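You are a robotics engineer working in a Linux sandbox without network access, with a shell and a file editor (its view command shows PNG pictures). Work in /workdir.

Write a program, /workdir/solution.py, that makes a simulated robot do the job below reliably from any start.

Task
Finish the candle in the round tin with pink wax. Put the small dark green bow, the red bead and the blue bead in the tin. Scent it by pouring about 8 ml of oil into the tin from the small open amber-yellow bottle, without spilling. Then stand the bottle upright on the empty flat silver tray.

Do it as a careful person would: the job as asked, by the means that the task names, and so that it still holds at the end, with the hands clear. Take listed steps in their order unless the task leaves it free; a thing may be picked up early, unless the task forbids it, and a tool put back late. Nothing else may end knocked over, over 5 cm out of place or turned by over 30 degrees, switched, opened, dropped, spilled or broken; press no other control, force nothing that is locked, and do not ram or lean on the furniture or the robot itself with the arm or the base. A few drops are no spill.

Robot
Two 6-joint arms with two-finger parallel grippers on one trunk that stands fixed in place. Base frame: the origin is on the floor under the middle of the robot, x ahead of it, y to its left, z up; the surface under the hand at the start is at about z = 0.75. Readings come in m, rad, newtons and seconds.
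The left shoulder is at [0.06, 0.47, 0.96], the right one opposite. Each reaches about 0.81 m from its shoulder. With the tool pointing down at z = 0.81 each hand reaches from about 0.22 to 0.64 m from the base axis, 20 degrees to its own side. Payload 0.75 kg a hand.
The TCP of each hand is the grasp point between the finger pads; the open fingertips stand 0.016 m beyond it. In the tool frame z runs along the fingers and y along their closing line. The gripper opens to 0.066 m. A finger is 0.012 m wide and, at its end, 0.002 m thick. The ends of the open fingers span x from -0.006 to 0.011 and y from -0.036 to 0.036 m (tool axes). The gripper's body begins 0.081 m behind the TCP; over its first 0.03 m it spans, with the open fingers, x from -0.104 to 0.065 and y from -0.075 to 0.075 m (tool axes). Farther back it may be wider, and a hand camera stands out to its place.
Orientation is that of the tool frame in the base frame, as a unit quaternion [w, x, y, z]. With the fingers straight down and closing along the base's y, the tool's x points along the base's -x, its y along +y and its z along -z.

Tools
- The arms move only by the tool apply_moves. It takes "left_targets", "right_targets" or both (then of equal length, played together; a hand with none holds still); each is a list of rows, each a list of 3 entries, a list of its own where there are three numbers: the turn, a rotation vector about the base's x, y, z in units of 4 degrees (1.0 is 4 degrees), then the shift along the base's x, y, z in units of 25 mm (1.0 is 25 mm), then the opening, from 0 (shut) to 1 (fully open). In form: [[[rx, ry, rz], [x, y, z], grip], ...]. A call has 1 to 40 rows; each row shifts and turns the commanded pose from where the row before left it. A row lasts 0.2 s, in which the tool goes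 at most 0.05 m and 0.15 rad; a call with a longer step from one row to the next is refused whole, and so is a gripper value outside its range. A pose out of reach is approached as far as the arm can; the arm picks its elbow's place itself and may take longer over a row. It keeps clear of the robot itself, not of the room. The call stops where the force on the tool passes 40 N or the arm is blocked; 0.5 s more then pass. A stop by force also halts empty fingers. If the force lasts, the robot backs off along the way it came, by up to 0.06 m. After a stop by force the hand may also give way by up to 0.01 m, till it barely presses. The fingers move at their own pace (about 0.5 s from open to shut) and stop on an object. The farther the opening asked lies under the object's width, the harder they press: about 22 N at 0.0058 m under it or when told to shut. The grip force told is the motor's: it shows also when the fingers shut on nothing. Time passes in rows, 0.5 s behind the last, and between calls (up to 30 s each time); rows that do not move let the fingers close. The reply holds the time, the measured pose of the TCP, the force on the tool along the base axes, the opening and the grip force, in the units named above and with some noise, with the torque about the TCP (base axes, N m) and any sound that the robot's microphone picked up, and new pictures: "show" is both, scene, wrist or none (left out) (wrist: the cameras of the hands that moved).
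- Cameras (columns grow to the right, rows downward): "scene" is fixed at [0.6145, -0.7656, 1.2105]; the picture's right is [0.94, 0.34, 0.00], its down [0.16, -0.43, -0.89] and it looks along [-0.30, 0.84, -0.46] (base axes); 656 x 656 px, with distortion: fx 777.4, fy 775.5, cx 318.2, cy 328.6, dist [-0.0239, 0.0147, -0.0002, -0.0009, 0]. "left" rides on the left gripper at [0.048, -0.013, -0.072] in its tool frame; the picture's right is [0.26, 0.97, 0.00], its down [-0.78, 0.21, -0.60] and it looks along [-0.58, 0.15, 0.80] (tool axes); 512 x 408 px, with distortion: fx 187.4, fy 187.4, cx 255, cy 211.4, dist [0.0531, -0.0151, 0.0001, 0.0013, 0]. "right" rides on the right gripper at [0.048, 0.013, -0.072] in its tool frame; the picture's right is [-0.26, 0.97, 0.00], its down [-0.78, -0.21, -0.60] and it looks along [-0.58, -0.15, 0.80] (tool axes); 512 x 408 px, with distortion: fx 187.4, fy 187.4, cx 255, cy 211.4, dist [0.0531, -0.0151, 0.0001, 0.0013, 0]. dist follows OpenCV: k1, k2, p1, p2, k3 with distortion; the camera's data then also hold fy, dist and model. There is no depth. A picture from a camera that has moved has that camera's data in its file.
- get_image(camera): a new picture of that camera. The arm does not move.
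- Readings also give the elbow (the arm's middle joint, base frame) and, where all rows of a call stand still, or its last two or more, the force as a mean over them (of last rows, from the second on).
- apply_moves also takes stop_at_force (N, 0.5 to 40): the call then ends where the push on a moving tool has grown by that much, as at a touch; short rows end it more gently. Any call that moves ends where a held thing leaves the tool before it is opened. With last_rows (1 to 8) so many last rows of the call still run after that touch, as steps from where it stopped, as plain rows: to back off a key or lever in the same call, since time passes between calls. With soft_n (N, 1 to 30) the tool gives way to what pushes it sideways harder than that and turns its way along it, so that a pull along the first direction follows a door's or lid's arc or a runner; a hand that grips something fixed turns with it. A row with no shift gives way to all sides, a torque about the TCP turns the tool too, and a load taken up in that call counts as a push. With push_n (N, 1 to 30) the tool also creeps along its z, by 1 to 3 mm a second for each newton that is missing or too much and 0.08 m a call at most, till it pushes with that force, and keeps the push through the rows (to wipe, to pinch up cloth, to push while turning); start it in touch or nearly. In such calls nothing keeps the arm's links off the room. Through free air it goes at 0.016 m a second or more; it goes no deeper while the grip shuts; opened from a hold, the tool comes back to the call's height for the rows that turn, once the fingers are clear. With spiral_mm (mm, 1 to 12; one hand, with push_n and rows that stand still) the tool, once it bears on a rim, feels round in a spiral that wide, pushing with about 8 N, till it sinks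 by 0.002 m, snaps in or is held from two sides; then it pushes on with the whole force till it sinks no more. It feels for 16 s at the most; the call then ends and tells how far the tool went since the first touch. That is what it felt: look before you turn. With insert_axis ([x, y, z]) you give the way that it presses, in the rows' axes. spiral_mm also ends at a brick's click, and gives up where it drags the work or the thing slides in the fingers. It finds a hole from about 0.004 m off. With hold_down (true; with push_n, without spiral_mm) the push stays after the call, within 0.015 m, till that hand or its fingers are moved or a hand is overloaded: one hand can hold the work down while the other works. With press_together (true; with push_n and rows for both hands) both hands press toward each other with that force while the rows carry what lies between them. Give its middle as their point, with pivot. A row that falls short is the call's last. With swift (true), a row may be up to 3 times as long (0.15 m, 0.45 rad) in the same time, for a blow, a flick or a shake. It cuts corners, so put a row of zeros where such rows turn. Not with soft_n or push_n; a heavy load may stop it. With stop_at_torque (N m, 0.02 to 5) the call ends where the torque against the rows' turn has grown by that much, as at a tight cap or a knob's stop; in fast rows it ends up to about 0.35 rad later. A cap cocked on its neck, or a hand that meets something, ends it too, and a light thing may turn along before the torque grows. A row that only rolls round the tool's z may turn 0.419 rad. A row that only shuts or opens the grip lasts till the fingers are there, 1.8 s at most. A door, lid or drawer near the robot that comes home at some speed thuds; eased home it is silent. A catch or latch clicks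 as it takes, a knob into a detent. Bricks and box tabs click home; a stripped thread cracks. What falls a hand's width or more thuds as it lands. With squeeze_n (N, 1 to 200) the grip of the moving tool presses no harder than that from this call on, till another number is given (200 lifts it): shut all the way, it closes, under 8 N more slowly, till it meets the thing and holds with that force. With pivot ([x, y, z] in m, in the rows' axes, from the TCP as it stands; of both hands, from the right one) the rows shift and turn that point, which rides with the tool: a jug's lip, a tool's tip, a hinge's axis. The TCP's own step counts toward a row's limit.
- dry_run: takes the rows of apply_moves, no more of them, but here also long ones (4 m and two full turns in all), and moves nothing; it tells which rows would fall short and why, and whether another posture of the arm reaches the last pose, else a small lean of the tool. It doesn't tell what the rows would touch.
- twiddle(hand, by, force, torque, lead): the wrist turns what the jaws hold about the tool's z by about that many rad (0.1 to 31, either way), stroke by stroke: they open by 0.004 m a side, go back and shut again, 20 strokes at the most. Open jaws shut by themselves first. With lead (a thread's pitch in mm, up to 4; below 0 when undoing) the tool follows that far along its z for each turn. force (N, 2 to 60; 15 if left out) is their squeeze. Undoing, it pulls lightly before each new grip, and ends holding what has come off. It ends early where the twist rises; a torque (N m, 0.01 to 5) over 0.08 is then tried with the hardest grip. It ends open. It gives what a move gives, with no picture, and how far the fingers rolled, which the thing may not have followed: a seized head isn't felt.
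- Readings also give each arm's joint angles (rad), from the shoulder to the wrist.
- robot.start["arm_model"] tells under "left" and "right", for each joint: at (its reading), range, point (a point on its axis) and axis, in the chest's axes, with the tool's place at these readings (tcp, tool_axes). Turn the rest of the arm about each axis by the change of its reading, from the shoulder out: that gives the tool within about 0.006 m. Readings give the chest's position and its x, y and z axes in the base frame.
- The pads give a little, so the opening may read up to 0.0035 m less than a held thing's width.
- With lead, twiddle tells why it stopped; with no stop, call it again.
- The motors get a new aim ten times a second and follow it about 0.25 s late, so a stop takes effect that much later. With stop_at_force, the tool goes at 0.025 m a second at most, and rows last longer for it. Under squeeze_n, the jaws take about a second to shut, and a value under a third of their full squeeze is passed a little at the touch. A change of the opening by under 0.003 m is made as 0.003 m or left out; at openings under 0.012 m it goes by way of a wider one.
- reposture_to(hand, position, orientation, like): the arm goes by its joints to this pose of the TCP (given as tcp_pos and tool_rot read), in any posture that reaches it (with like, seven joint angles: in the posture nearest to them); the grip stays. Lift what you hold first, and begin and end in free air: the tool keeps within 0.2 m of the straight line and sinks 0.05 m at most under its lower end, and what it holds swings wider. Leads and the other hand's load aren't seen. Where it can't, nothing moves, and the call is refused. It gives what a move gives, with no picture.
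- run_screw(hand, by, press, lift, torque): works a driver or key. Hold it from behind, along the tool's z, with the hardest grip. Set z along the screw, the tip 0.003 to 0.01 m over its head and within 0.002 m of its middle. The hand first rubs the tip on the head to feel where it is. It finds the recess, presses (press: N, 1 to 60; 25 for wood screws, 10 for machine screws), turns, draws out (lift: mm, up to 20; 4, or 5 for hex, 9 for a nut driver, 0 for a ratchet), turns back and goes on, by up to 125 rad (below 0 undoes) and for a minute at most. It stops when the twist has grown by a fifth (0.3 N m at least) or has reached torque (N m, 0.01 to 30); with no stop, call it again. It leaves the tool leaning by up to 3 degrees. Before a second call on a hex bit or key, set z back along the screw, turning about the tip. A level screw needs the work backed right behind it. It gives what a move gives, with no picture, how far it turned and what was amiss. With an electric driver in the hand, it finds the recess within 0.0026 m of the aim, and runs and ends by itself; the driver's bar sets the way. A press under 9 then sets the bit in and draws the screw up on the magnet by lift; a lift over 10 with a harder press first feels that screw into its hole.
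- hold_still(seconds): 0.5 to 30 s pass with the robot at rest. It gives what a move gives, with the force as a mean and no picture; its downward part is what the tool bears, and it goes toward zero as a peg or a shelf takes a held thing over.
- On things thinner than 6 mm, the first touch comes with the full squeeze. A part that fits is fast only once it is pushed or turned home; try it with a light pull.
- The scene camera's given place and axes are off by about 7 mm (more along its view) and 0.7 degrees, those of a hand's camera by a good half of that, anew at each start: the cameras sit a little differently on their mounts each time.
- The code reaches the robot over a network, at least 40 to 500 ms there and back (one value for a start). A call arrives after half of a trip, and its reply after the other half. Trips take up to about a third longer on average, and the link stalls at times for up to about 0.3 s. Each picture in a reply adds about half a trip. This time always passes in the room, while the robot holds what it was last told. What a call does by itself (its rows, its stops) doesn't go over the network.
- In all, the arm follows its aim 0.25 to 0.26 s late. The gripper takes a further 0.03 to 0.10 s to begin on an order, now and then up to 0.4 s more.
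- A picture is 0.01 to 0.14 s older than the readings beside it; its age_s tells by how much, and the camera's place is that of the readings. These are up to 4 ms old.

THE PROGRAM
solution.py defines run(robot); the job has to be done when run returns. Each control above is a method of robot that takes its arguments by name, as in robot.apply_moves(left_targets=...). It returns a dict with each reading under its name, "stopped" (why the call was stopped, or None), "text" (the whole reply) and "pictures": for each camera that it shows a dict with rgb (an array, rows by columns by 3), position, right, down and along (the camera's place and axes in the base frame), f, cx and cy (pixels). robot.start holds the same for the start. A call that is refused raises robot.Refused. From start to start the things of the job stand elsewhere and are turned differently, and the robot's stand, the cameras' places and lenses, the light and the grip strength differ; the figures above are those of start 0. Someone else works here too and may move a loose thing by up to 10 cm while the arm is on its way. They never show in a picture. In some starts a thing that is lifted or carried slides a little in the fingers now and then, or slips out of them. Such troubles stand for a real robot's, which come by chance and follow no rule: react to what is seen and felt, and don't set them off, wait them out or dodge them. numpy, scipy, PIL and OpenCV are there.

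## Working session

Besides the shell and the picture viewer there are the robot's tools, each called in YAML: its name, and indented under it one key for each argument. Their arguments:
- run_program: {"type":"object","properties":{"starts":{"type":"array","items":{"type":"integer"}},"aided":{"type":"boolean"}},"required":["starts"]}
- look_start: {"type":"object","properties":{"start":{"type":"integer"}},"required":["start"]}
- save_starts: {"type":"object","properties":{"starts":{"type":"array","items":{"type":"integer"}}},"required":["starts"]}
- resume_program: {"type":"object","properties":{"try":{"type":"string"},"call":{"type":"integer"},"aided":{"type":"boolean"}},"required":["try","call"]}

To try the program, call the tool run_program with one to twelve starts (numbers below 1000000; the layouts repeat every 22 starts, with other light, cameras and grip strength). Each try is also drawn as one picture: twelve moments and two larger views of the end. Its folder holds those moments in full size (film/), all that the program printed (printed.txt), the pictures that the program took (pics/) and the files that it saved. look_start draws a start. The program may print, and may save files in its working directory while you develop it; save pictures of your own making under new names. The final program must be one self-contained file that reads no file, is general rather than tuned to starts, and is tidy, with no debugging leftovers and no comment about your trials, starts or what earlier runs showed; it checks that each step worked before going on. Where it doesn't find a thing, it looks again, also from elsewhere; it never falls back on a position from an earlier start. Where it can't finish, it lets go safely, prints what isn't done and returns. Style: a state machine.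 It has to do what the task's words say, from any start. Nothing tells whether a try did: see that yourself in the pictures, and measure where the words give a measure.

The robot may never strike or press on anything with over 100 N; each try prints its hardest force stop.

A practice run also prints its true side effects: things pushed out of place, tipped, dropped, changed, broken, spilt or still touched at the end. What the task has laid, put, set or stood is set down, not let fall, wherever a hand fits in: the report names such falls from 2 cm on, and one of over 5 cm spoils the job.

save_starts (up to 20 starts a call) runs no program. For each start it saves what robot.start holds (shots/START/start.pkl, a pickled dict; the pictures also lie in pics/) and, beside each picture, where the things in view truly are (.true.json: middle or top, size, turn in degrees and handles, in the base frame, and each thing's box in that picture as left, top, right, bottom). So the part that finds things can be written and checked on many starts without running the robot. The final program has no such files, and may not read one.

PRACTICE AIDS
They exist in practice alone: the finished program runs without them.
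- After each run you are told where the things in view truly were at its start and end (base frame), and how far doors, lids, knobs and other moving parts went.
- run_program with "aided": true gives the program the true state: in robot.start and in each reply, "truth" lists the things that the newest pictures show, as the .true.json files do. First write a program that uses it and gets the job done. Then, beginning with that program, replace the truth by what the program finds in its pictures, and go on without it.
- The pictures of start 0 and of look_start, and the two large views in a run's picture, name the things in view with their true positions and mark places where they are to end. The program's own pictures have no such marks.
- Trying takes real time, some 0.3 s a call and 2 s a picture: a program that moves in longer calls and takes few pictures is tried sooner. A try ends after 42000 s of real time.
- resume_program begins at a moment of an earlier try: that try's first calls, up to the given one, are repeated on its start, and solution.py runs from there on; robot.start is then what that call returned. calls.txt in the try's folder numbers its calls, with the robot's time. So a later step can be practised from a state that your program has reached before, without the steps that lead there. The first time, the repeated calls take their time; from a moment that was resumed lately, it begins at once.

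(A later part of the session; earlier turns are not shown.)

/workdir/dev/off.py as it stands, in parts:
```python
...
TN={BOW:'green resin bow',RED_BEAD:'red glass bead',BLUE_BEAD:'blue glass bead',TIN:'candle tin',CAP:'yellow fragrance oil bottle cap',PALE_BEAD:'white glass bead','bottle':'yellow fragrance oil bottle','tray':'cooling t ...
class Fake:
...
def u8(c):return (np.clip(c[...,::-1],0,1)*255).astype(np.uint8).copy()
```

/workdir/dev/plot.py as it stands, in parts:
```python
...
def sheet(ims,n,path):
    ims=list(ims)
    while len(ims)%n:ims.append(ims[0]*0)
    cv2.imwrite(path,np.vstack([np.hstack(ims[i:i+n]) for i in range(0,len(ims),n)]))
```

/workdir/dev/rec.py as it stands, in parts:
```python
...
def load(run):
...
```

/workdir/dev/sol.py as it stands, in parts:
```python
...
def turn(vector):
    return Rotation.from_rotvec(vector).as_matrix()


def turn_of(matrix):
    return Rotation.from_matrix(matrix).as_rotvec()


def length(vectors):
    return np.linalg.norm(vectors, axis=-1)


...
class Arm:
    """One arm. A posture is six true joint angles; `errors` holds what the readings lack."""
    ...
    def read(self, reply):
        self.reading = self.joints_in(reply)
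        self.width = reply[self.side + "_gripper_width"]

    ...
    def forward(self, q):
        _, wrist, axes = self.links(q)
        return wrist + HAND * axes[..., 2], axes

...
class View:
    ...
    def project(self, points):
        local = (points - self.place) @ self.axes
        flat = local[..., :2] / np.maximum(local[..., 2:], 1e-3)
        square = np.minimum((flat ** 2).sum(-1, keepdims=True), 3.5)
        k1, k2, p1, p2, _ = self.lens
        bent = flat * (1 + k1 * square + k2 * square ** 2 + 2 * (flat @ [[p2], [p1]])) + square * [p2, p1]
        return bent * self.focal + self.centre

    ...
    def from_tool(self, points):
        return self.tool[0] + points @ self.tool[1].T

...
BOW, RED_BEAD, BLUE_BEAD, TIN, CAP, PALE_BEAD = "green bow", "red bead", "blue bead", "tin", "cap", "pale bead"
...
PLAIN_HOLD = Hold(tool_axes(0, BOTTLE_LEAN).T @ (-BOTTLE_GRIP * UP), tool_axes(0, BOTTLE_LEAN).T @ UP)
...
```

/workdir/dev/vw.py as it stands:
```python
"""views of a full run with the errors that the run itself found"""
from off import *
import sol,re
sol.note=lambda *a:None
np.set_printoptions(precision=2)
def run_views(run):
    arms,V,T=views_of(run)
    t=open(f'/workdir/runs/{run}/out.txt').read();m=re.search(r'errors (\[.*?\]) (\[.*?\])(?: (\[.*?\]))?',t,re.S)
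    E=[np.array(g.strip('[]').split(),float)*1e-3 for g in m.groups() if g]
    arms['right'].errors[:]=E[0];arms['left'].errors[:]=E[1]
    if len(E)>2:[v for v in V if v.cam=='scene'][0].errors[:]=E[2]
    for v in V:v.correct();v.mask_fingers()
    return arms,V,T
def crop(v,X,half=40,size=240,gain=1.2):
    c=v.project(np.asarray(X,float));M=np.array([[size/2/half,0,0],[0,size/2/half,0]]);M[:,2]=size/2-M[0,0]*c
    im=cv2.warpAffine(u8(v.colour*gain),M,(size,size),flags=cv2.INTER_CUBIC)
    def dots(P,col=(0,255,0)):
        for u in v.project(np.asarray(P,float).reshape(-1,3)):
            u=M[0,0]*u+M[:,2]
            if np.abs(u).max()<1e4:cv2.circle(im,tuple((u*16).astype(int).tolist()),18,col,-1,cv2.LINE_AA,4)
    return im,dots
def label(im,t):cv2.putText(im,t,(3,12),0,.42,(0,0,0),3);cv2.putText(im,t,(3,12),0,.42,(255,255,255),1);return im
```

```bash
cd /workdir; for s in 44 45; do echo "#### $s"; grep -v -e travel -e worth runs/010_start$s/out.txt | awk '/^== choose/{c=1;next} /^==/{c=0} !c' | tail -n +12 | cut -c1-130; done
```

```text
#### 44
== approach green bow right call 37 cpu 10
  see green bow [ 486.82 -268.72  750.  ] moved [-0.46  0.01] 1.78 1
== nip green bow right call 39 cpu 10
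  reach [0.45 0.98 0.16]
  see green bow [ 486.93 -268.    750.  ] moved [0.11 0.72] 1.86 1
  reach [-0.79 -0.32 -0.01]
  see green bow [ 486.91 -268.36  750.  ] moved [-0.03 -0.37] 1.81 1
  down [ 0.84 -0.24  2.47]
  closed 0.016
  lifted 0.016
== drop green bow right call 48 cpu 10
  see tin [ 534.16 -193.86  750.  ] moved [-1.38 -0.24] 0.48 1
  reach [1.05 0.21 0.91]
  in tin green bow None
== approach red bead right call 58 cpu 10
  see red bead [295.46 -92.38 750.  ] moved [-0.28  0.73] 2.1 1
== nip red bead right call 60 cpu 10
  reach [-0.36 -0.36  0.37]
  see red bead [295.54 -91.89 750.  ] moved [0.08 0.48] 2.15 1
  reach [-1.07 -0.16  0.42]
  see red bead [295.44 -91.88 750.  ] moved [-0.1   0.02] 2.15 1
  down [-0.62 -0.47  0.88]
  closed 0.0126
  lifted 0.0124
== drop red bead right call 72 cpu 10
  see tin [ 535.43 -195.64  750.  ] moved [ 1.27 -1.78] 0.47 1
  reach [-0.03 -1.15  0.79]
  in tin green bow None
  in tin red bead None
== approach blue bead right call 83 cpu 11
  see blue bead [ 527.91 -323.74  750.  ] moved [-0.43 -0.23] 1.94 1
== nip blue bead right call 85 cpu 11
  reach [ 0.06 -0.28 -0.44]
  see blue bead [ 528.89 -323.36  750.  ] moved [0.98 0.38] 2.03 1
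  reach [-0.43 -1.18  1.22]
  see blue bead [ 528.84 -323.09  750.  ] moved [-0.05  0.27] 2.02 1
  down [ 0.26 -0.57  2.7 ]
  closed 0.0126
  lifted 0.0124
== drop blue bead right call 99 cpu 11
  NOT SEEN tin
  see tin [ 536.87 -195.95  750.  ] moved [ 1.44 -0.31] 0.63 1
  reach [ 0.12 -0.3   0.26]
  in tin green bow None
  in tin red bead (array([ -6.35, -13.12,  20.5 ]), np.float32(2.009962))
  in tin blue bead (array([ 9.05, -1.79, 20.5 ]), np.float32(1.9642191))
== approach bottle right call 112 cpu 11
  see bottle [407.34 -31.82 750.  ] moved [ 3.41 -0.48] 0.63 1
== grasp bottle right call 114 cpu 12
  reach [-0.93 -0.19 -1.15]
  see bottle [408.05 -31.91 750.  ] moved [ 0.71 -0.09] 0.57 1
  oil standing (np.float64(9.932808050374021), np.float32(0.74003625))
  reach [ 0.26 -1.06  0.33]
  see bottle [405.26 -32.13 750.  ] moved [-2.79 -0.22] 0.43 1
  oil standing (np.float64(11.435249604212109), np.float32(0.736746))
  closed 0.0321
  oil 12.19 0.45 hold [35.04 -0.   23.11] [-0.82  0.   -0.57]
== pour bottle right call 130 cpu 12
  see tin [ 538.05 -200.14  750.  ] moved [ 1.18 -4.19] 0.5 1
  oil 12.52 0.66 hold [35.04 -0.   23.11] [-0.82  0.   -0.57]
  reach [0.91 0.21 1.17]
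  oil 13.61 0.48 hold [35.04 -0.   23.11] [-0.82  0.   -0.57]
  POUR [83.45 82.47] 12.52 13.61 -1.09
  reach [ 0.88 -0.9   1.26]
  oil 12.77 0.49 hold [35.04 -0.   23.11] [-0.82  0.   -0.57]
  POUR [84.65 83.69] 13.61 12.77 -0.25
  reach [ 0.5  -0.09 -0.41]
  oil 12.02 0.47 hold [35.04 -0.   23.11] [-0.82  0.   -0.57]
  POUR [85.85 85.1 ] 12.77 12.02 0.5
  reach [-1.26 -0.97 -0.8 ]
  oil 11.85 0.43 hold [35.04 -0.   23.11] [-0.82  0.   -0.57]
  POUR [87.05 86.27] 12.02 11.85 0.67
  reach [0.3  0.16 0.08]
  oil 10.43 0.36 hold [35.04 -0.   23.11] [-0.82  0.   -0.57]
  POUR [88.25 87.6 ] 11.85 10.43 2.09
  reach [-0.44  0.62  0.6 ]
  oil 8.85 0.51 hold [35.04 -0.   23.11] [-0.82  0.   -0.57]
  POUR [89.45 88.19] 10.43 8.85 3.67
  reach [ 0.43 -0.25 -0.88]
  oil 6.84 0.53 hold [35.04 -0.   23.11] [-0.82  0.   -0.57]
  POUR [90.65 89.94] 8.85 6.84 5.68
  reach [ 0.34  1.08 -0.12]
  oil 7.43 0.37 hold [35.04 -0.   23.11] [-0.82  0.   -0.57]
  POUR [91.85 90.09] 6.84 7.43 5.09
  reach [ 0.42  1.14 -0.12]
  oil 21.45 0.33 hold [35.04 -0.   23.11] [-0.82  0.   -0.57]
  POUR [93.05 91.68] 7.43 21.45 -8.93
  reach [-0.22 -0.31  0.72]
  oil 5.59 0.4 hold [35.04 -0.   23.11] [-0.82  0.   -0.57]
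  POUR [94.25 93.7 ] 21.45 5.59 6.93
TROUBLE the oil does not run
== recover bottle right call 205 cpu 13
== give_up bottle right call 205 cpu 13
#### 45
== approach green bow right call 37 cpu 9
  see green bow [ 309.93 -227.26  750.  ] moved [-0.42  1.35] 2.08 1
== nip green bow right call 39 cpu 9
  reach [0.24 0.29 1.  ]
  see green bow [ 310.27 -227.06  750.  ] moved [0.34 0.2 ] 2.01 1
  reach [-0.03 -0.32 -1.21]
  see green bow [ 309.91 -226.86  750.  ] moved [-0.36  0.2 ] 2.08 1
  down [1.89 0.2  1.24]
  closed 0.0122
  lifted 0.0118
== drop green bow right call 50 cpu 9
  see tin [ 438.89 -118.01  750.  ] moved [-2.37  0.82] 0.53 1
  reach [-0.05  0.2  -0.82]
  in tin green bow None
== approach red bead right call 64 cpu 10
  see red bead [271.51 -84.77 750.  ] moved [-1.43  0.15] 2.06 1
== nip red bead right call 66 cpu 10
  reach [-0.78  1.08  0.11]
  see red bead [271.59 -84.65 750.  ] moved [0.08 0.12] 2.13 1
  reach [ 1.01 -0.57 -0.29]
  see red bead [271.44 -84.43 750.  ] moved [-0.15  0.21] 2.11 1
  down [0.29 0.54 0.89]
  closed 0.0125
  lifted 0.0125
== drop red bead right call 76 cpu 10
  see tin [ 441.13 -118.3   750.  ] moved [ 2.23 -0.3 ] 0.51 1
  reach [-0.89  0.24  0.1 ]
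  in tin red bead None
  in tin green bow None
== approach blue bead right call 90 cpu 10
  see blue bead [ 535.84 -299.65  750.  ] moved [-0.01  0.98] 1.67 1
== nip blue bead right call 92 cpu 10
  reach [-0.22 -1.33 -0.12]
  see blue bead [ 535.85 -299.5   750.  ] moved [0.01 0.15] 1.74 1
  reach [-0.25 -0.05 -0.04]
  see blue bead [ 535.81 -299.46  750.  ] moved [-0.04  0.04] 1.75 1
  down [-0.31 -0.14  1.13]
  closed 0.0125
  lifted 0.0122
== drop blue bead right call 101 cpu 10
  see tin [ 442.24 -117.74  750.  ] moved [1.11 0.56] 0.49 1
  reach [-0.91 -0.22 -0.11]
  in tin red bead (array([-5.33, -9.71, 20.5 ]), np.float32(1.964988))
  in tin green bow (array([-4.04,  5.64, 17.  ]), np.float32(1.5427462))
  in tin blue bead (array([ 8.47,  0.67, 20.5 ]), np.float32(1.750726))
== approach bottle left call 116 cpu 11
  see bottle [488.77  -4.37 750.  ] moved [7.11 0.35] 0.71 1
== grasp bottle left call 119 cpu 11
  reach [ 0.1  -0.79  0.8 ]
  see bottle [486.21  -3.58 750.  ] moved [-2.56  0.79] 0.58 1
  oil standing (np.float64(10.266683951226932), np.float32(0.71057314))
  reach [ 0.22  0.48 -0.6 ]
  see bottle [486.24  -3.72 750.  ] moved [ 0.03 -0.14] 0.43 1
  oil standing (np.float64(11.1013737033592), np.float32(0.7745201))
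  closed 0.0314
  oil 10.93 0.59 hold [29.4  -0.   21.81] [-0.81  0.   -0.58]
== pour bottle left call 130 cpu 11
  see tin [ 445.43 -117.69  750.  ] moved [3.18 0.05] 0.48 1
  oil 9.93 0.73 hold [29.4  -0.   21.81] [-0.81  0.   -0.58]
  reach [-0.27 -0.21  0.97]
  oil 8.51 0.64 hold [29.4  -0.   21.81] [-0.81  0.   -0.58]
  POUR [86.09 85.2 ] 9.93 8.51 1.42
  reach [-0.92 -0.81 -0.32]
  oil 26.13 0.51 hold [29.4  -0.   21.81] [-0.81  0.   -0.58]
  POUR [87.29 85.12] 8.51 26.13 -16.19
  reach [-1.25  0.19 -0.67]
  oil 27.88 0.55 hold [29.4  -0.   21.81] [-0.81  0.   -0.58]
  POUR [88.49 86.67] 26.13 27.88 -17.95
  reach [-0.89 -1.18 -0.36]
  oil 2.0 0.49 hold [29.4  -0.   21.81] [-0.81  0.   -0.58]
  POUR [89.69 87.82] 27.88 2.0 7.93
== stand bottle left call 160 cpu 12
  reach [ 0.3  -0.73  0.71]
  down [ 2.82 -2.51  2.56]
  see bottle [345.98 240.25 750.  ] moved [-3.34 -5.01] 0.56 1
== inspect bottle left call 168 cpu 12
```

View /workdir/runs/010_start45/film.png

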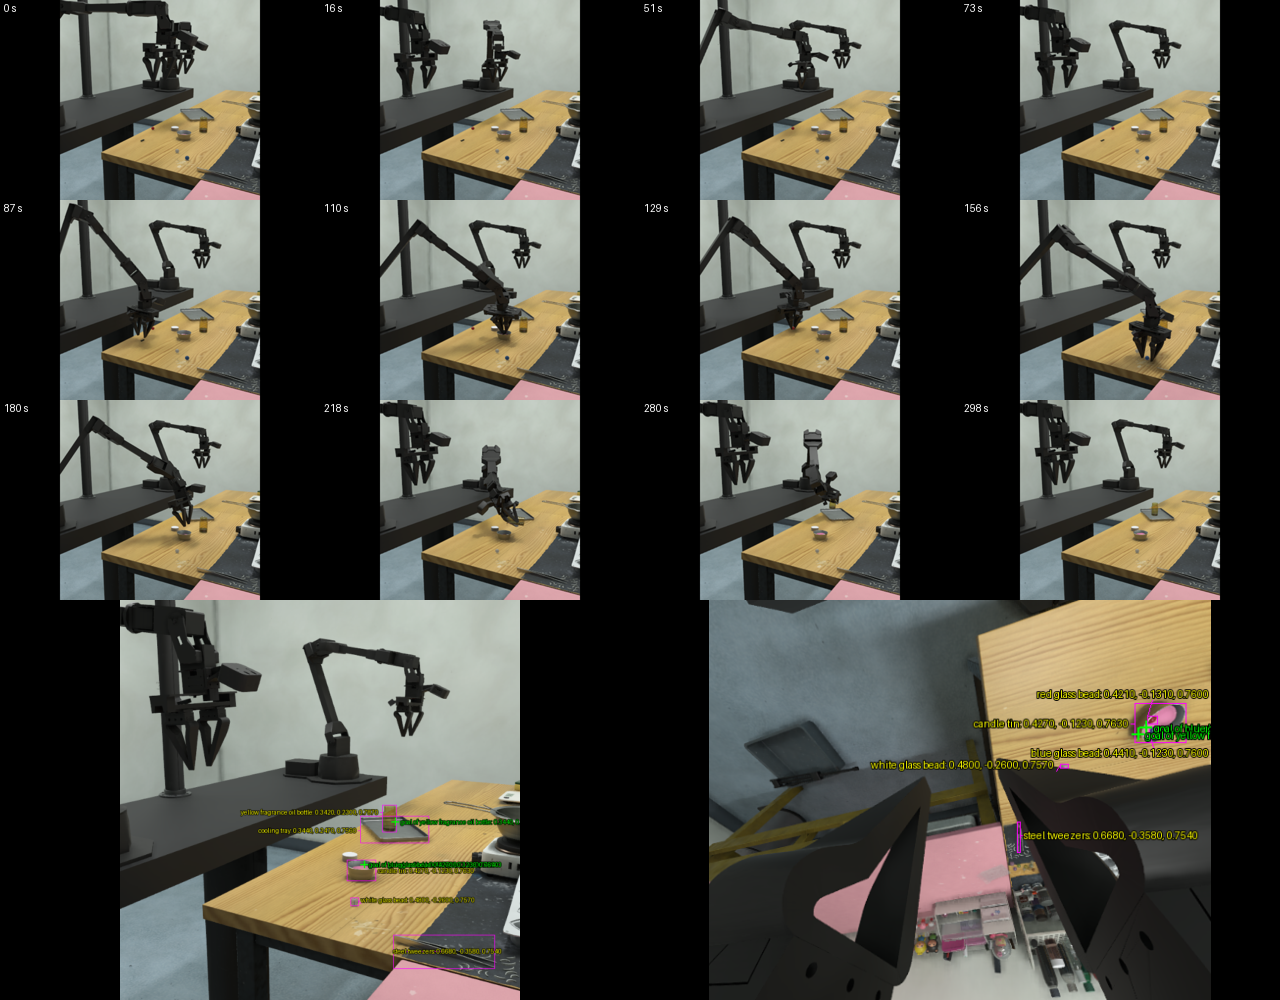

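```bash
cd /workdir; cat > dev/hist.py <<'E'
"""true motion of things through an aided run"""
from vw import *
run=sys.argv[1];L=load(run);last={}
for i,e in enumerate(L):
    for t in e['r'].get('truth') or []:
        k=[k for k,n in TN.items() if n==t['name']]
        if k and k[0] in sys.argv[2].split(','):
            c=np.array(t['centre']);k=k[0]
            if k not in last or length(c-last[k])>.0015:print(i,e['tag'],k,c*1e3,t.get('tilt'));last[k]=c
E
python3 dev/hist.py 010_start45 "tin,green bow,red bead"
cat > dev/t8.py <<'E'
from vw import *
ims=[]
for run in('010_start44','010_start45'):
    arms,V,T=run_views(run)
    for v in [v for v in V if v.arm and v.tag[:3]=='dro']:
        im,d=crop(v,T[TIN],70,210);ims.append(label(im,v.tag))
for run in('010_start44','010_start45'):
    arms,V,T=run_views(run)
    W=[v for v in V if v.arm and v.tag[:3] in('gra','pou')]
    for v in W[1:3]+W[4::2][:10 if run[-1]=='4' else 6]:
        im=cv2.resize(u8(v.colour[60:330,150:350]*1.3),(210,284),interpolation=cv2.INTER_CUBIC);ims.append(label(im,v.tag[:4]+str(v.i)))
sheet(ims[:12],6,'viz/a.png');sheet(ims[12:30],6,'viz/b.png')
E
python3 dev/t8.py
```

```text
0  green bow [ 308. -226.  752.] 0
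0  tin [ 439. -115.  763.] 0
0  red bead [271. -83. 757.] 0
49 nip:green bow green bow [ 307. -228.  753.] 0
50 nip:green bow green bow [ 308. -231.  787.] 0
51 drop:green bow green bow [ 438. -114.  789.] 20
53 drop:green bow green bow [ 439. -114.  792.] 19
54 drop:green bow green bow [ 436. -112.  792.] 20
55 drop:green bow green bow [ 436. -111.  795.] 20
56 drop:green bow green bow [ 437. -111.  773.] 21
57 drop:green bow green bow [ 439. -111.  771.] 21
58 drop:green bow green bow [ 438. -112.  768.] 20
60 drop:green bow green bow [ 437. -109.  761.] 30
75 nip:red bead red bead [272. -81. 757.] 0
76 nip:red bead red bead [271. -84. 787.] 1
77 drop:red bead red bead [ 437. -122.  800.] 19
79 drop:red bead red bead [ 440. -127.  799.] 20
80 drop:red bead red bead [ 439. -129.  796.] 20
81 drop:red bead red bead [ 440. -128.  799.] 20
82 drop:red bead red bead [ 441. -127.  797.] 20
83 drop:red bead red bead [ 440. -128.  770.] 20
84 drop:red bead red bead [ 437. -129.  769.] 21
85 drop:red bead red bead [ 438. -128.  772.] 21
86 drop:red bead red bead [ 439. -127.  761.] 32
136 pour:bottle green bow [ 436. -107.  761.] 27
138 pour:bottle green bow [ 432. -111.  758.] 7
138 pour:bottle tin [ 432. -122.  763.] 1
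138 pour:bottle red bead [ 430. -134.  761.] 30
146 pour:bottle tin [ 430. -122.  763.] 0
146 pour:bottle red bead [ 431. -132.  760.] 73
153 pour:bottle green bow [ 430. -112.  758.] 8
153 pour:bottle red bead [ 428. -133.  760.] 73
155 pour:bottle tin [ 428. -123.  763.] 0
156 pour:bottle red bead [ 419. -133.  761.] 72
157 pour:bottle green bow [ 428. -112.  758.] 8
157 pour:bottle red bead [ 421. -132.  761.] 78
```

View /workdir/viz/a.png

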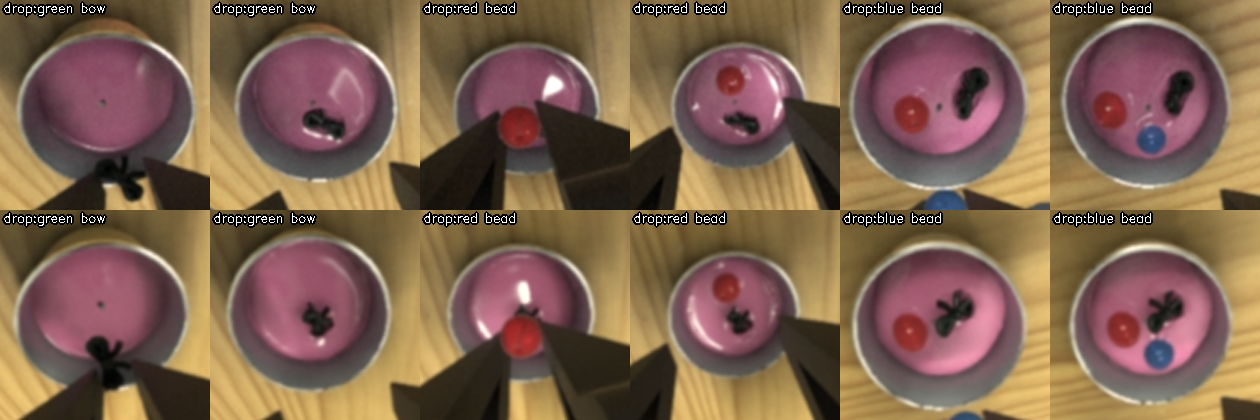

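View /workdir/viz/b.png

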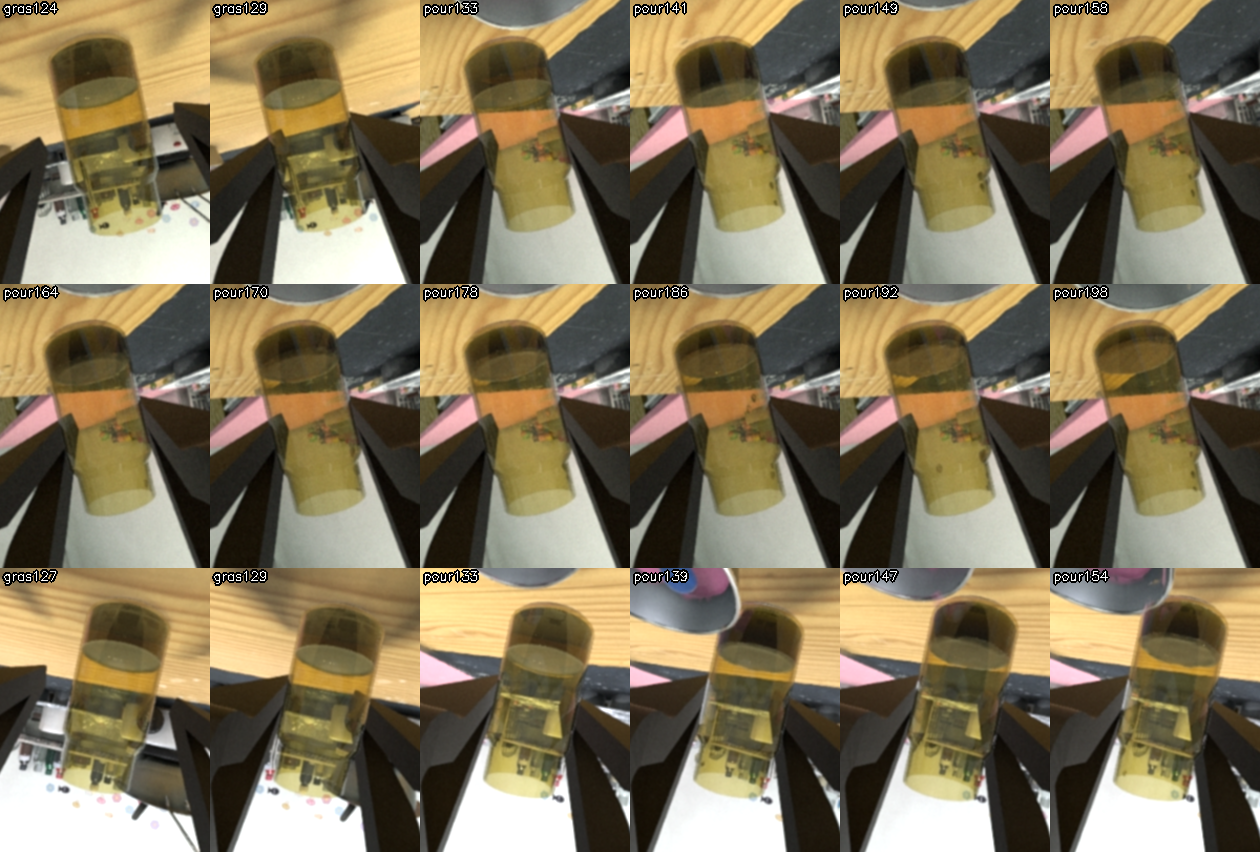

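```bash
cd /workdir; cat > dev/tr.py <<'E'
from vw import *
run=sys.argv[1];arms,V,T=run_views(run);L=load(run);a=arms[sys.argv[2]];np.set_printoptions(precision=1)
for i in range(int(sys.argv[3]),int(sys.argv[4])):
    e=L[i];r=e['r']
    if 'left_joint angles' not in r:continue
    a.read(r);p,R=a.pose;t={t['name']:t for t in r.get('truth') or []}.get(TN['bottle'],{});n=len(e['kw'].get(a.side+'_targets',[]))
    print(i,e['tag'][:5],n,'t%.1f'%r['t'],p*1e3,np.degrees(a.posture),np.array(t.get('centre',[0]))*1e3,t.get('tilt'),(np.array(t['centre'])-p)@R*1e3 if t else '',r[a.side+'_gripper_width'])
E
python3 dev/tr.py 010_start45 left 126 168; python3 dev/tr.py 010_start44 right 123 150; grep -n "" runs/010_start45/calls.txt | sed -n 136,140p | cut -c1-300
```

```text
126 grasp 1 t202.8 [486.4  -3.1 788.4] [ -57.8   53.    76.3   83.6   33.8 -110.3] [479.  -1. 783.] 0 [ 8.9  0.1 -3.2] 0.0659
128 grasp 4 t206.6 [486.4  -0.5 786.6] [ -57.6   52.9   76.7   83.4   33.6 -110. ] [479.   3. 783.] 0 [ 7.6  1.5 -4.5] 0.0314
130 grasp 4 t208.3 [486.1   2.5 817.3] [ -57.6   48.8   78.1   78.8   34.6 -104.3] [479.   7. 813.] 1 [ 8.2  2.5 -4. ] 0.0314
131 pour: 10 t211.1 [ 475.7 -107.5  828.9] [-60.6  59.8  52.8  56.7  28.8 -72.1] [ 469. -102.  825.] 1 [ 8.1  1.4 -4.7] 0.0314
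134 pour: 1 t212.8 [ 478.6 -106.3  824.6] [-60.6  60.7  52.1  58.3  29.4 -73.7] [ 472. -101.  821.] 0 [ 7.7  1.4 -4.8] 0.0314
135 pour: 23 t218.3 [ 481.1 -104.5  823.8] [-60.4  61.7  48.8  51.4  32.4  47.3] [482. -97. 828.] 85 [ 7.1 -1.4 -4.7] 0.0314
136 pour: 8 t220.6 [ 481.3 -104.7  824.4] [-60.4  61.7  48.8  51.6  32.4  47.5] [482. -97. 827.] 85 [ 6.5 -2.8 -4. ] 0.0314
138 pour: 24 t226.4 [ 476.1 -102.3  805.5] [-60.5  61.3  55.5  66.7  26.5 -82.1] [470. -97. 801.] 1 [ 8.2  1.4 -4. ] 0.0314
140 pour: 3 t228.0 [ 476.1 -108.6  822.1] [-60.7  61.1  51.3  55.9  29.6 -70.8] [ 471. -103.  819.] 1 [ 6.8  2.2 -4. ] 0.0314
141 pour: 1 t228.8 [ 477.  -107.2  821.2] [-60.5  61.   51.5  55.2  29.3 -69.9] [ 471. -102.  818.] 1 [ 7.2  1.4 -4.4] 0.0314
142 pour: 1 t229.7 [ 477.9 -107.7  823.3] [-60.3  60.8  51.4  54.3  29.  -69.3] [ 471. -102.  820.] 1 [ 7.9  1.4 -5.2] 0.0314
143 pour: 23 t235.0 [ 481.1 -110.4  839.1] [-60.1  60.7  47.6  46.7  32.1  53.9] [ 482. -101.  845.] 84 [ 8.6 -1.6 -6.8] 0.0304
144 pour: 8 t237.3 [ 481.2 -110.8  839.8] [-60.1  60.7  47.5  46.6  32.1  54.1] [ 482. -101.  846.] 84 [ 9.  -1.6 -7.2] 0.0304
146 pour: 24 t243.1 [ 476.3 -107.2  818.1] [-60.4  60.4  54.6  62.8  26.1 -78.2] [ 467. -100.  814.] 2 [ 9.9  1.4 -7.4] 0.0301
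148 pour: 2 t244.4 [ 477.  -109.5  826.8] [-60.6  60.7  51.3  55.5  29.3 -70.5] [ 468. -102.  823.] 1 [ 9.8  1.9 -7.1] 0.0301
149 pour: 1 t245.3 [ 477.5 -107.4  822.9] [-60.5  60.7  52.2  57.2  28.7 -72.6] [ 468. -100.  818.] 1 [10.9  1.6 -6.9] 0.0301
150 pour: 23 t250.6 [ 479.5 -104.2  820.1] [-60.1  61.5  49.4  49.2  31.5  53.8] [480. -95. 826.] 86 [ 8.2 -2.2 -6.9] 0.0301
151 pour: 8 t252.8 [ 478.2 -104.8  818.7] [-60.2  61.6  49.4  49.2  31.5  53.9] [480. -95. 826.] 86 [10.  -1.4 -7.1] 0.0301
153 pour: 25 t258.8 [ 476.6 -106.1  809.7] [-60.5  61.4  54.6  65.8  26.2 -81.2] [ 467. -100.  806.] 3 [ 9.4  0.3 -7.4] 0.0301
155 pour: 3 t260.3 [ 477.7 -109.6  823.2] [-60.6  61.4  50.5  55.1  29.7 -69.8] [ 468. -102.  819.] 0 [10.6  1.5 -7.4] 0.0301
156 pour: 24 t265.8 [ 476.7 -111.7  833.5] [-60.7  61.4  47.2  47.7  33.1  57.1] [ 478. -100.  843.] 88 [11.6 -1.4 -9.5] 0.0294
157 pour: 8 t268.0 [ 476.8 -112.5  834.9] [-60.7  61.4  47.   47.4  33.1  57.5] [ 478. -101.  844.] 88 [11.3 -1.6 -9.3] 0.0294
159 pour: 25 t273.9 [ 477.5 -107.8  816.1] [-60.5  61.1  53.8  63.7  26.7 -78.5] [465. -99. 812.] 3 [ 11.9   1.1 -10.4] 0.0291
161 stand 25 t280.0 [339.6 236.7 830.2] [ -58.2   40.8   92.    35.7   91.9 -145.1] [333. 224. 825.] 5 [12.4  2.7 -8.4] 0.0285
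163 stand 4 t281.7 [344.3 249.5 797.1] [ -57.    43.6   94.7   37.1   86.1 -150.7] [338. 236. 791.] 3 [13.4  2.7 -8.4] 0.0285
164 stand 1 t282.6 [346.1 246.6 795.3] [ -57.    43.9   94.1   37.1   85.8 -150.7] [340. 233. 790.] 4 [12.9  2.5 -8.8] 0.0285
165 stand 3 t283.9 [348.6 244.8 789.2] [ -57.1   45.1   93.4   37.8   85.4 -151.1] [342. 230. 787.] 0 [ 11.1   2.6 -11.8] 0.0288
166 stand 4 t285.5 [348.9 244.  781.1] [ -57.1   45.9   93.4   37.8   84.1 -151.3] [342. 230. 787.] 0 [  4.3   2.8 -15.9] 0.0656
167 stand 6 t287.4 [333.9 200.1 817.9] [ -61.3   46.    84.1   34.4   94.7 -147. ] [342. 230. 787.] 0 [ 7.4 -0.4 43.1] 0.0656
123 grasp 1 t170.8 [408.3 -33.  789.3] [ 66.9  48.2  86.1 -76.   51.1 122.4] [405. -31. 783.] 0 [7.1 1.9 0.9] 0.066
125 grasp 1 t171.7 [406.  -35.4 786.7] [ 67.1  48.2  86.8 -76.3  51.2 122.5] [405. -31. 783.] 0 [3.6 4.5 1.3] 0.066
126 grasp 1 t172.4 [404.5 -34.1 787.6] [ 67.3  48.2  86.5 -75.8  51.5 121.2] [405. -31. 783.] 0 [3.4 3.2 3. ] 0.066
127 grasp 1 t173.2 [405.4 -30.9 789.6] [ 67.3  48.2  86.1 -76.2  51.2 122.4] [405. -31. 783.] 0 [ 5.6 -0.1  3.4] 0.066
128 grasp 4 t175.8 [406.2 -27.9 792. ] [ 67.3  48.1  85.8 -76.4  50.9 122.8] [405. -29. 784.] 0 [ 7.3 -1.2  3.6] 0.0321
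130 grasp 4 t177.2 [406.1 -30.3 825.8] [ 67.2  43.7  86.1 -71.7  52.5 115.3] [405. -31. 819.] 2 [ 6.2 -0.6  3. ] 0.0321
131 pour: 14 t180.7 [ 534.2 -223.7  832.9] [ 45.3  48.1  75.9 -60.3  71.5 119.6] [ 535. -222.  825.] 1 [6.9 1.7 4. ] 0.0321
134 pour: 1 t181.8 [ 535.  -227.7  826.9] [ 44.9  48.3  76.8 -60.8  70.4 120.4] [ 536. -226.  819.] 0 [6.8 1.8 4.1] 0.0321
135 pour: 1 t182.6 [ 534.8 -230.9  824.8] [ 44.7  48.3  77.4 -61.   70.2 120.5] [ 535. -228.  817.] 1 [7.5 2.2 2.9] 0.0321
136 pour: 1 t183.3 [ 536.  -230.3  830.1] [ 44.7  48.   76.8 -60.9  70.8 120.1] [ 536. -228.  822.] 1 [7.6 1.5 3.3] 0.0321
137 pour: 21 t188.1 [ 537.6 -230.4  834.9] [ 44.3  47.1  76.7 -59.7  70.3  10.7] [ 537. -236.  834.] 83 [4.6 0.1 3.4] 0.0321
138 pour: 8 t190.2 [ 537.5 -230.2  834.9] [ 44.3  47.1  76.7 -59.6  70.3  10.6] [ 537. -236.  835.] 83 [ 5.  -0.8  2.9] 0.0321
140 pour: 22 t195.3 [ 536.8 -231.9  839.1] [ 44.8  47.1  77.5 -62.2  71.5 121.4] [ 538. -229.  832.] 2 [6.7 2.7 2.9] 0.0321
142 pour: 1 t196.2 [ 535.8 -227.   831.1] [ 44.8  47.7  76.7 -60.3  70.3 119.3] [ 536. -225.  823.] 1 [7.4 1.5 3.7] 0.0321
143 pour: 1 t196.9 [ 535.1 -230.9  827. ] [ 44.6  47.7  77.8 -60.8  69.7 120.2] [ 536. -229.  819.] 1 [7.  1.9 4.1] 0.0321
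144 pour: 1 t197.7 [ 536.5 -231.2  830.2] [ 44.5  47.7  77.2 -60.9  70.3 120.2] [ 537. -229.  822.] 0 [7.5 1.8 3.7] 0.0321
145 pour: 22 t202.7 [ 537.2 -229.6  829.9] [ 44.3  47.6  76.7 -59.5  69.8   8.6] [ 537. -236.  829.] 84 [ 5.1 -0.1  4.1] 0.0321
146 pour: 8 t204.8 [ 537.9 -230.   830.6] [ 44.2  47.6  76.6 -59.4  69.8   8.5] [ 537. -236.  830.] 84 [5.2 0.2 3.2] 0.0321
148 pour: 22 t209.9 [ 538.1 -230.3  833.7] [ 44.8  47.8  77.2 -62.5  70.8 121.7] [ 539. -228.  826.] 2 [7.1 2.1 3.4] 0.0321
136:136 220.6 s apply_moves
137:137 220.8 s get_image
138:138 226.4 s apply_moves
139:139 226.6 s get_image
140:140 228.0 s apply_moves
```

```bash
cd /workdir; cat > dev/cmd.py <<'E'
from vw import *
np.set_printoptions(precision=1)
for run in sys.argv[1:]:
  L=load(run)
  for side in('left','right'):
    a=Arm(Fake(L[0]['r']),side);p,R=a.forward(a.reading);o=[]
    for i,e in enumerate(L):
        rows=e['kw'].get(side+'_targets')
        if not rows:continue
        for t,s,g in rows:R=turn(np.radians(np.array(t)*4))@R;p=p+np.array(s)*.025
        a.read(e['r']);pm,Rm=a.forward(a.reading)
        if len(rows)>7:o.append((i,np.degrees(turn_of(Rm.T@R)),(p-pm)*1e3))
    print(run,side,L[0]['r'][side+'_tool_rot'],L[0]['r'][side+'_joint angles'])
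    for x in o[::1 if len(o)<16 else len(o)//12]:print('   ',*x)
E
python3 dev/cmd.py 010_start45
cat > dev/t8.py <<'E'
from vw import *
ims=[]
for run,idx in(('010_start44',(124,133,141,164,186,198)),('010_start45',(127,133,139,147,154,160))):
    arms,V,T=run_views(run)
    for v in [v for v in V if v.arm and v.i in idx]:
        c=v.project(v.from_tool(PLAIN_HOLD.foot+.012*PLAIN_HOLD.axis)).astype(int);x=v.colour[c[1]-50:c[1]+50,c[0]-53:c[0]+53]
        ims.append(label(cv2.resize(u8((x*1.5)**.7),None,fx=3,fy=3,interpolation=cv2.INTER_CUBIC),str(v.i)))
sheet(ims,4,'viz/a.png')
E
python3 dev/t8.py
```

```text
010_start45 left [-0.003, 0.001, 1.0, 0.006] [0.96, 0.553, 0.0, 0.951, 0.0, 1.653, 0.958]
    2 [-0.5  0.5 -0.5] [  1.3   0.4 -10. ]
    8 [-0.5 -2.3 -0. ] [-0.7 -2.1 15.2]
    12 [-0.9 -0.7  0.5] [-1.  -5.4 -2.3]
    16 [-1.7  0.7  0.6] [-0.7 -2.  -6. ]
    117 [-0.7 -0.1 -0.3] [ 1.2 -4.8 -5.1]
    135 [-2.3  0.8  0.1] [ 0.8 -3.3 -0.6]
    138 [ 0.2 -1.7 -1.2] [ 1.2 -9.6 27.1]
    144 [-3.8  1.3 -0.9] [ 2.3 -5.9 19.4]
    150 [-2.2  1.3  0.2] [ 0.7 -4.2 -1.6]
    153 [ 0.1 -1.3 -0.8] [ 0.2 -8.1 23.5]
    157 [-3.4  1.4 -0.6] [ 1.9 -5.2 14.5]
    161 [-1.   2.6 -1.9] [1.3 0.3 4. ]
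010_start45 right [-0.005, -0.001, 1.0, -0.002] [0.312, 0.206, 0.0, 1.4, 0.0, 1.546, 0.311]
    1 [ 0.4 -0.5  0.4] [-1.9 -2.3 -3.4]
    19 [-0.2  0.8  0.2] [ 4.1  2.7 -3.5]
    21 [-0.8  1.  -0.1] [ 1.2  2.3 -0.3]
    23 [-0.3  0.5  0.7] [0.8 1.2 0.1]
    25 [-0.3  0.6  0.1] [ 2.8  1.6 -1.8]
    29 [-0.3 -0.8  0.4] [-0.1 -0.3  1.4]
    31 [ 0.7  0.5 -0.1] [ 4.7 -0.1 -3.8]
    33 [ 0.9  0.8 -0.6] [ 2.5  3.6 -1.1]
    35 [ 0.4 -0.2  0.6] [-2.4 -3.6 -2.3]
    38 [ 0.7  0.4 -0.4] [ 2.7  4.4 -5.9]
    51 [ 0.7  0.4 -0. ] [ 6.1  1.2 -1.7]
    65 [ 2.4  1.3 -1. ] [ 0.9  2.6 10.5]
    77 [0.8 0.5 0. ] [ 6.7  0.3 -0.6]
    102 [-0.6  0.2 -0.1] [ 3.3  5.  -1.4]
    116 [ 0.3 -0.8  0.2] [ 3.5 -2.2  2.1]
```

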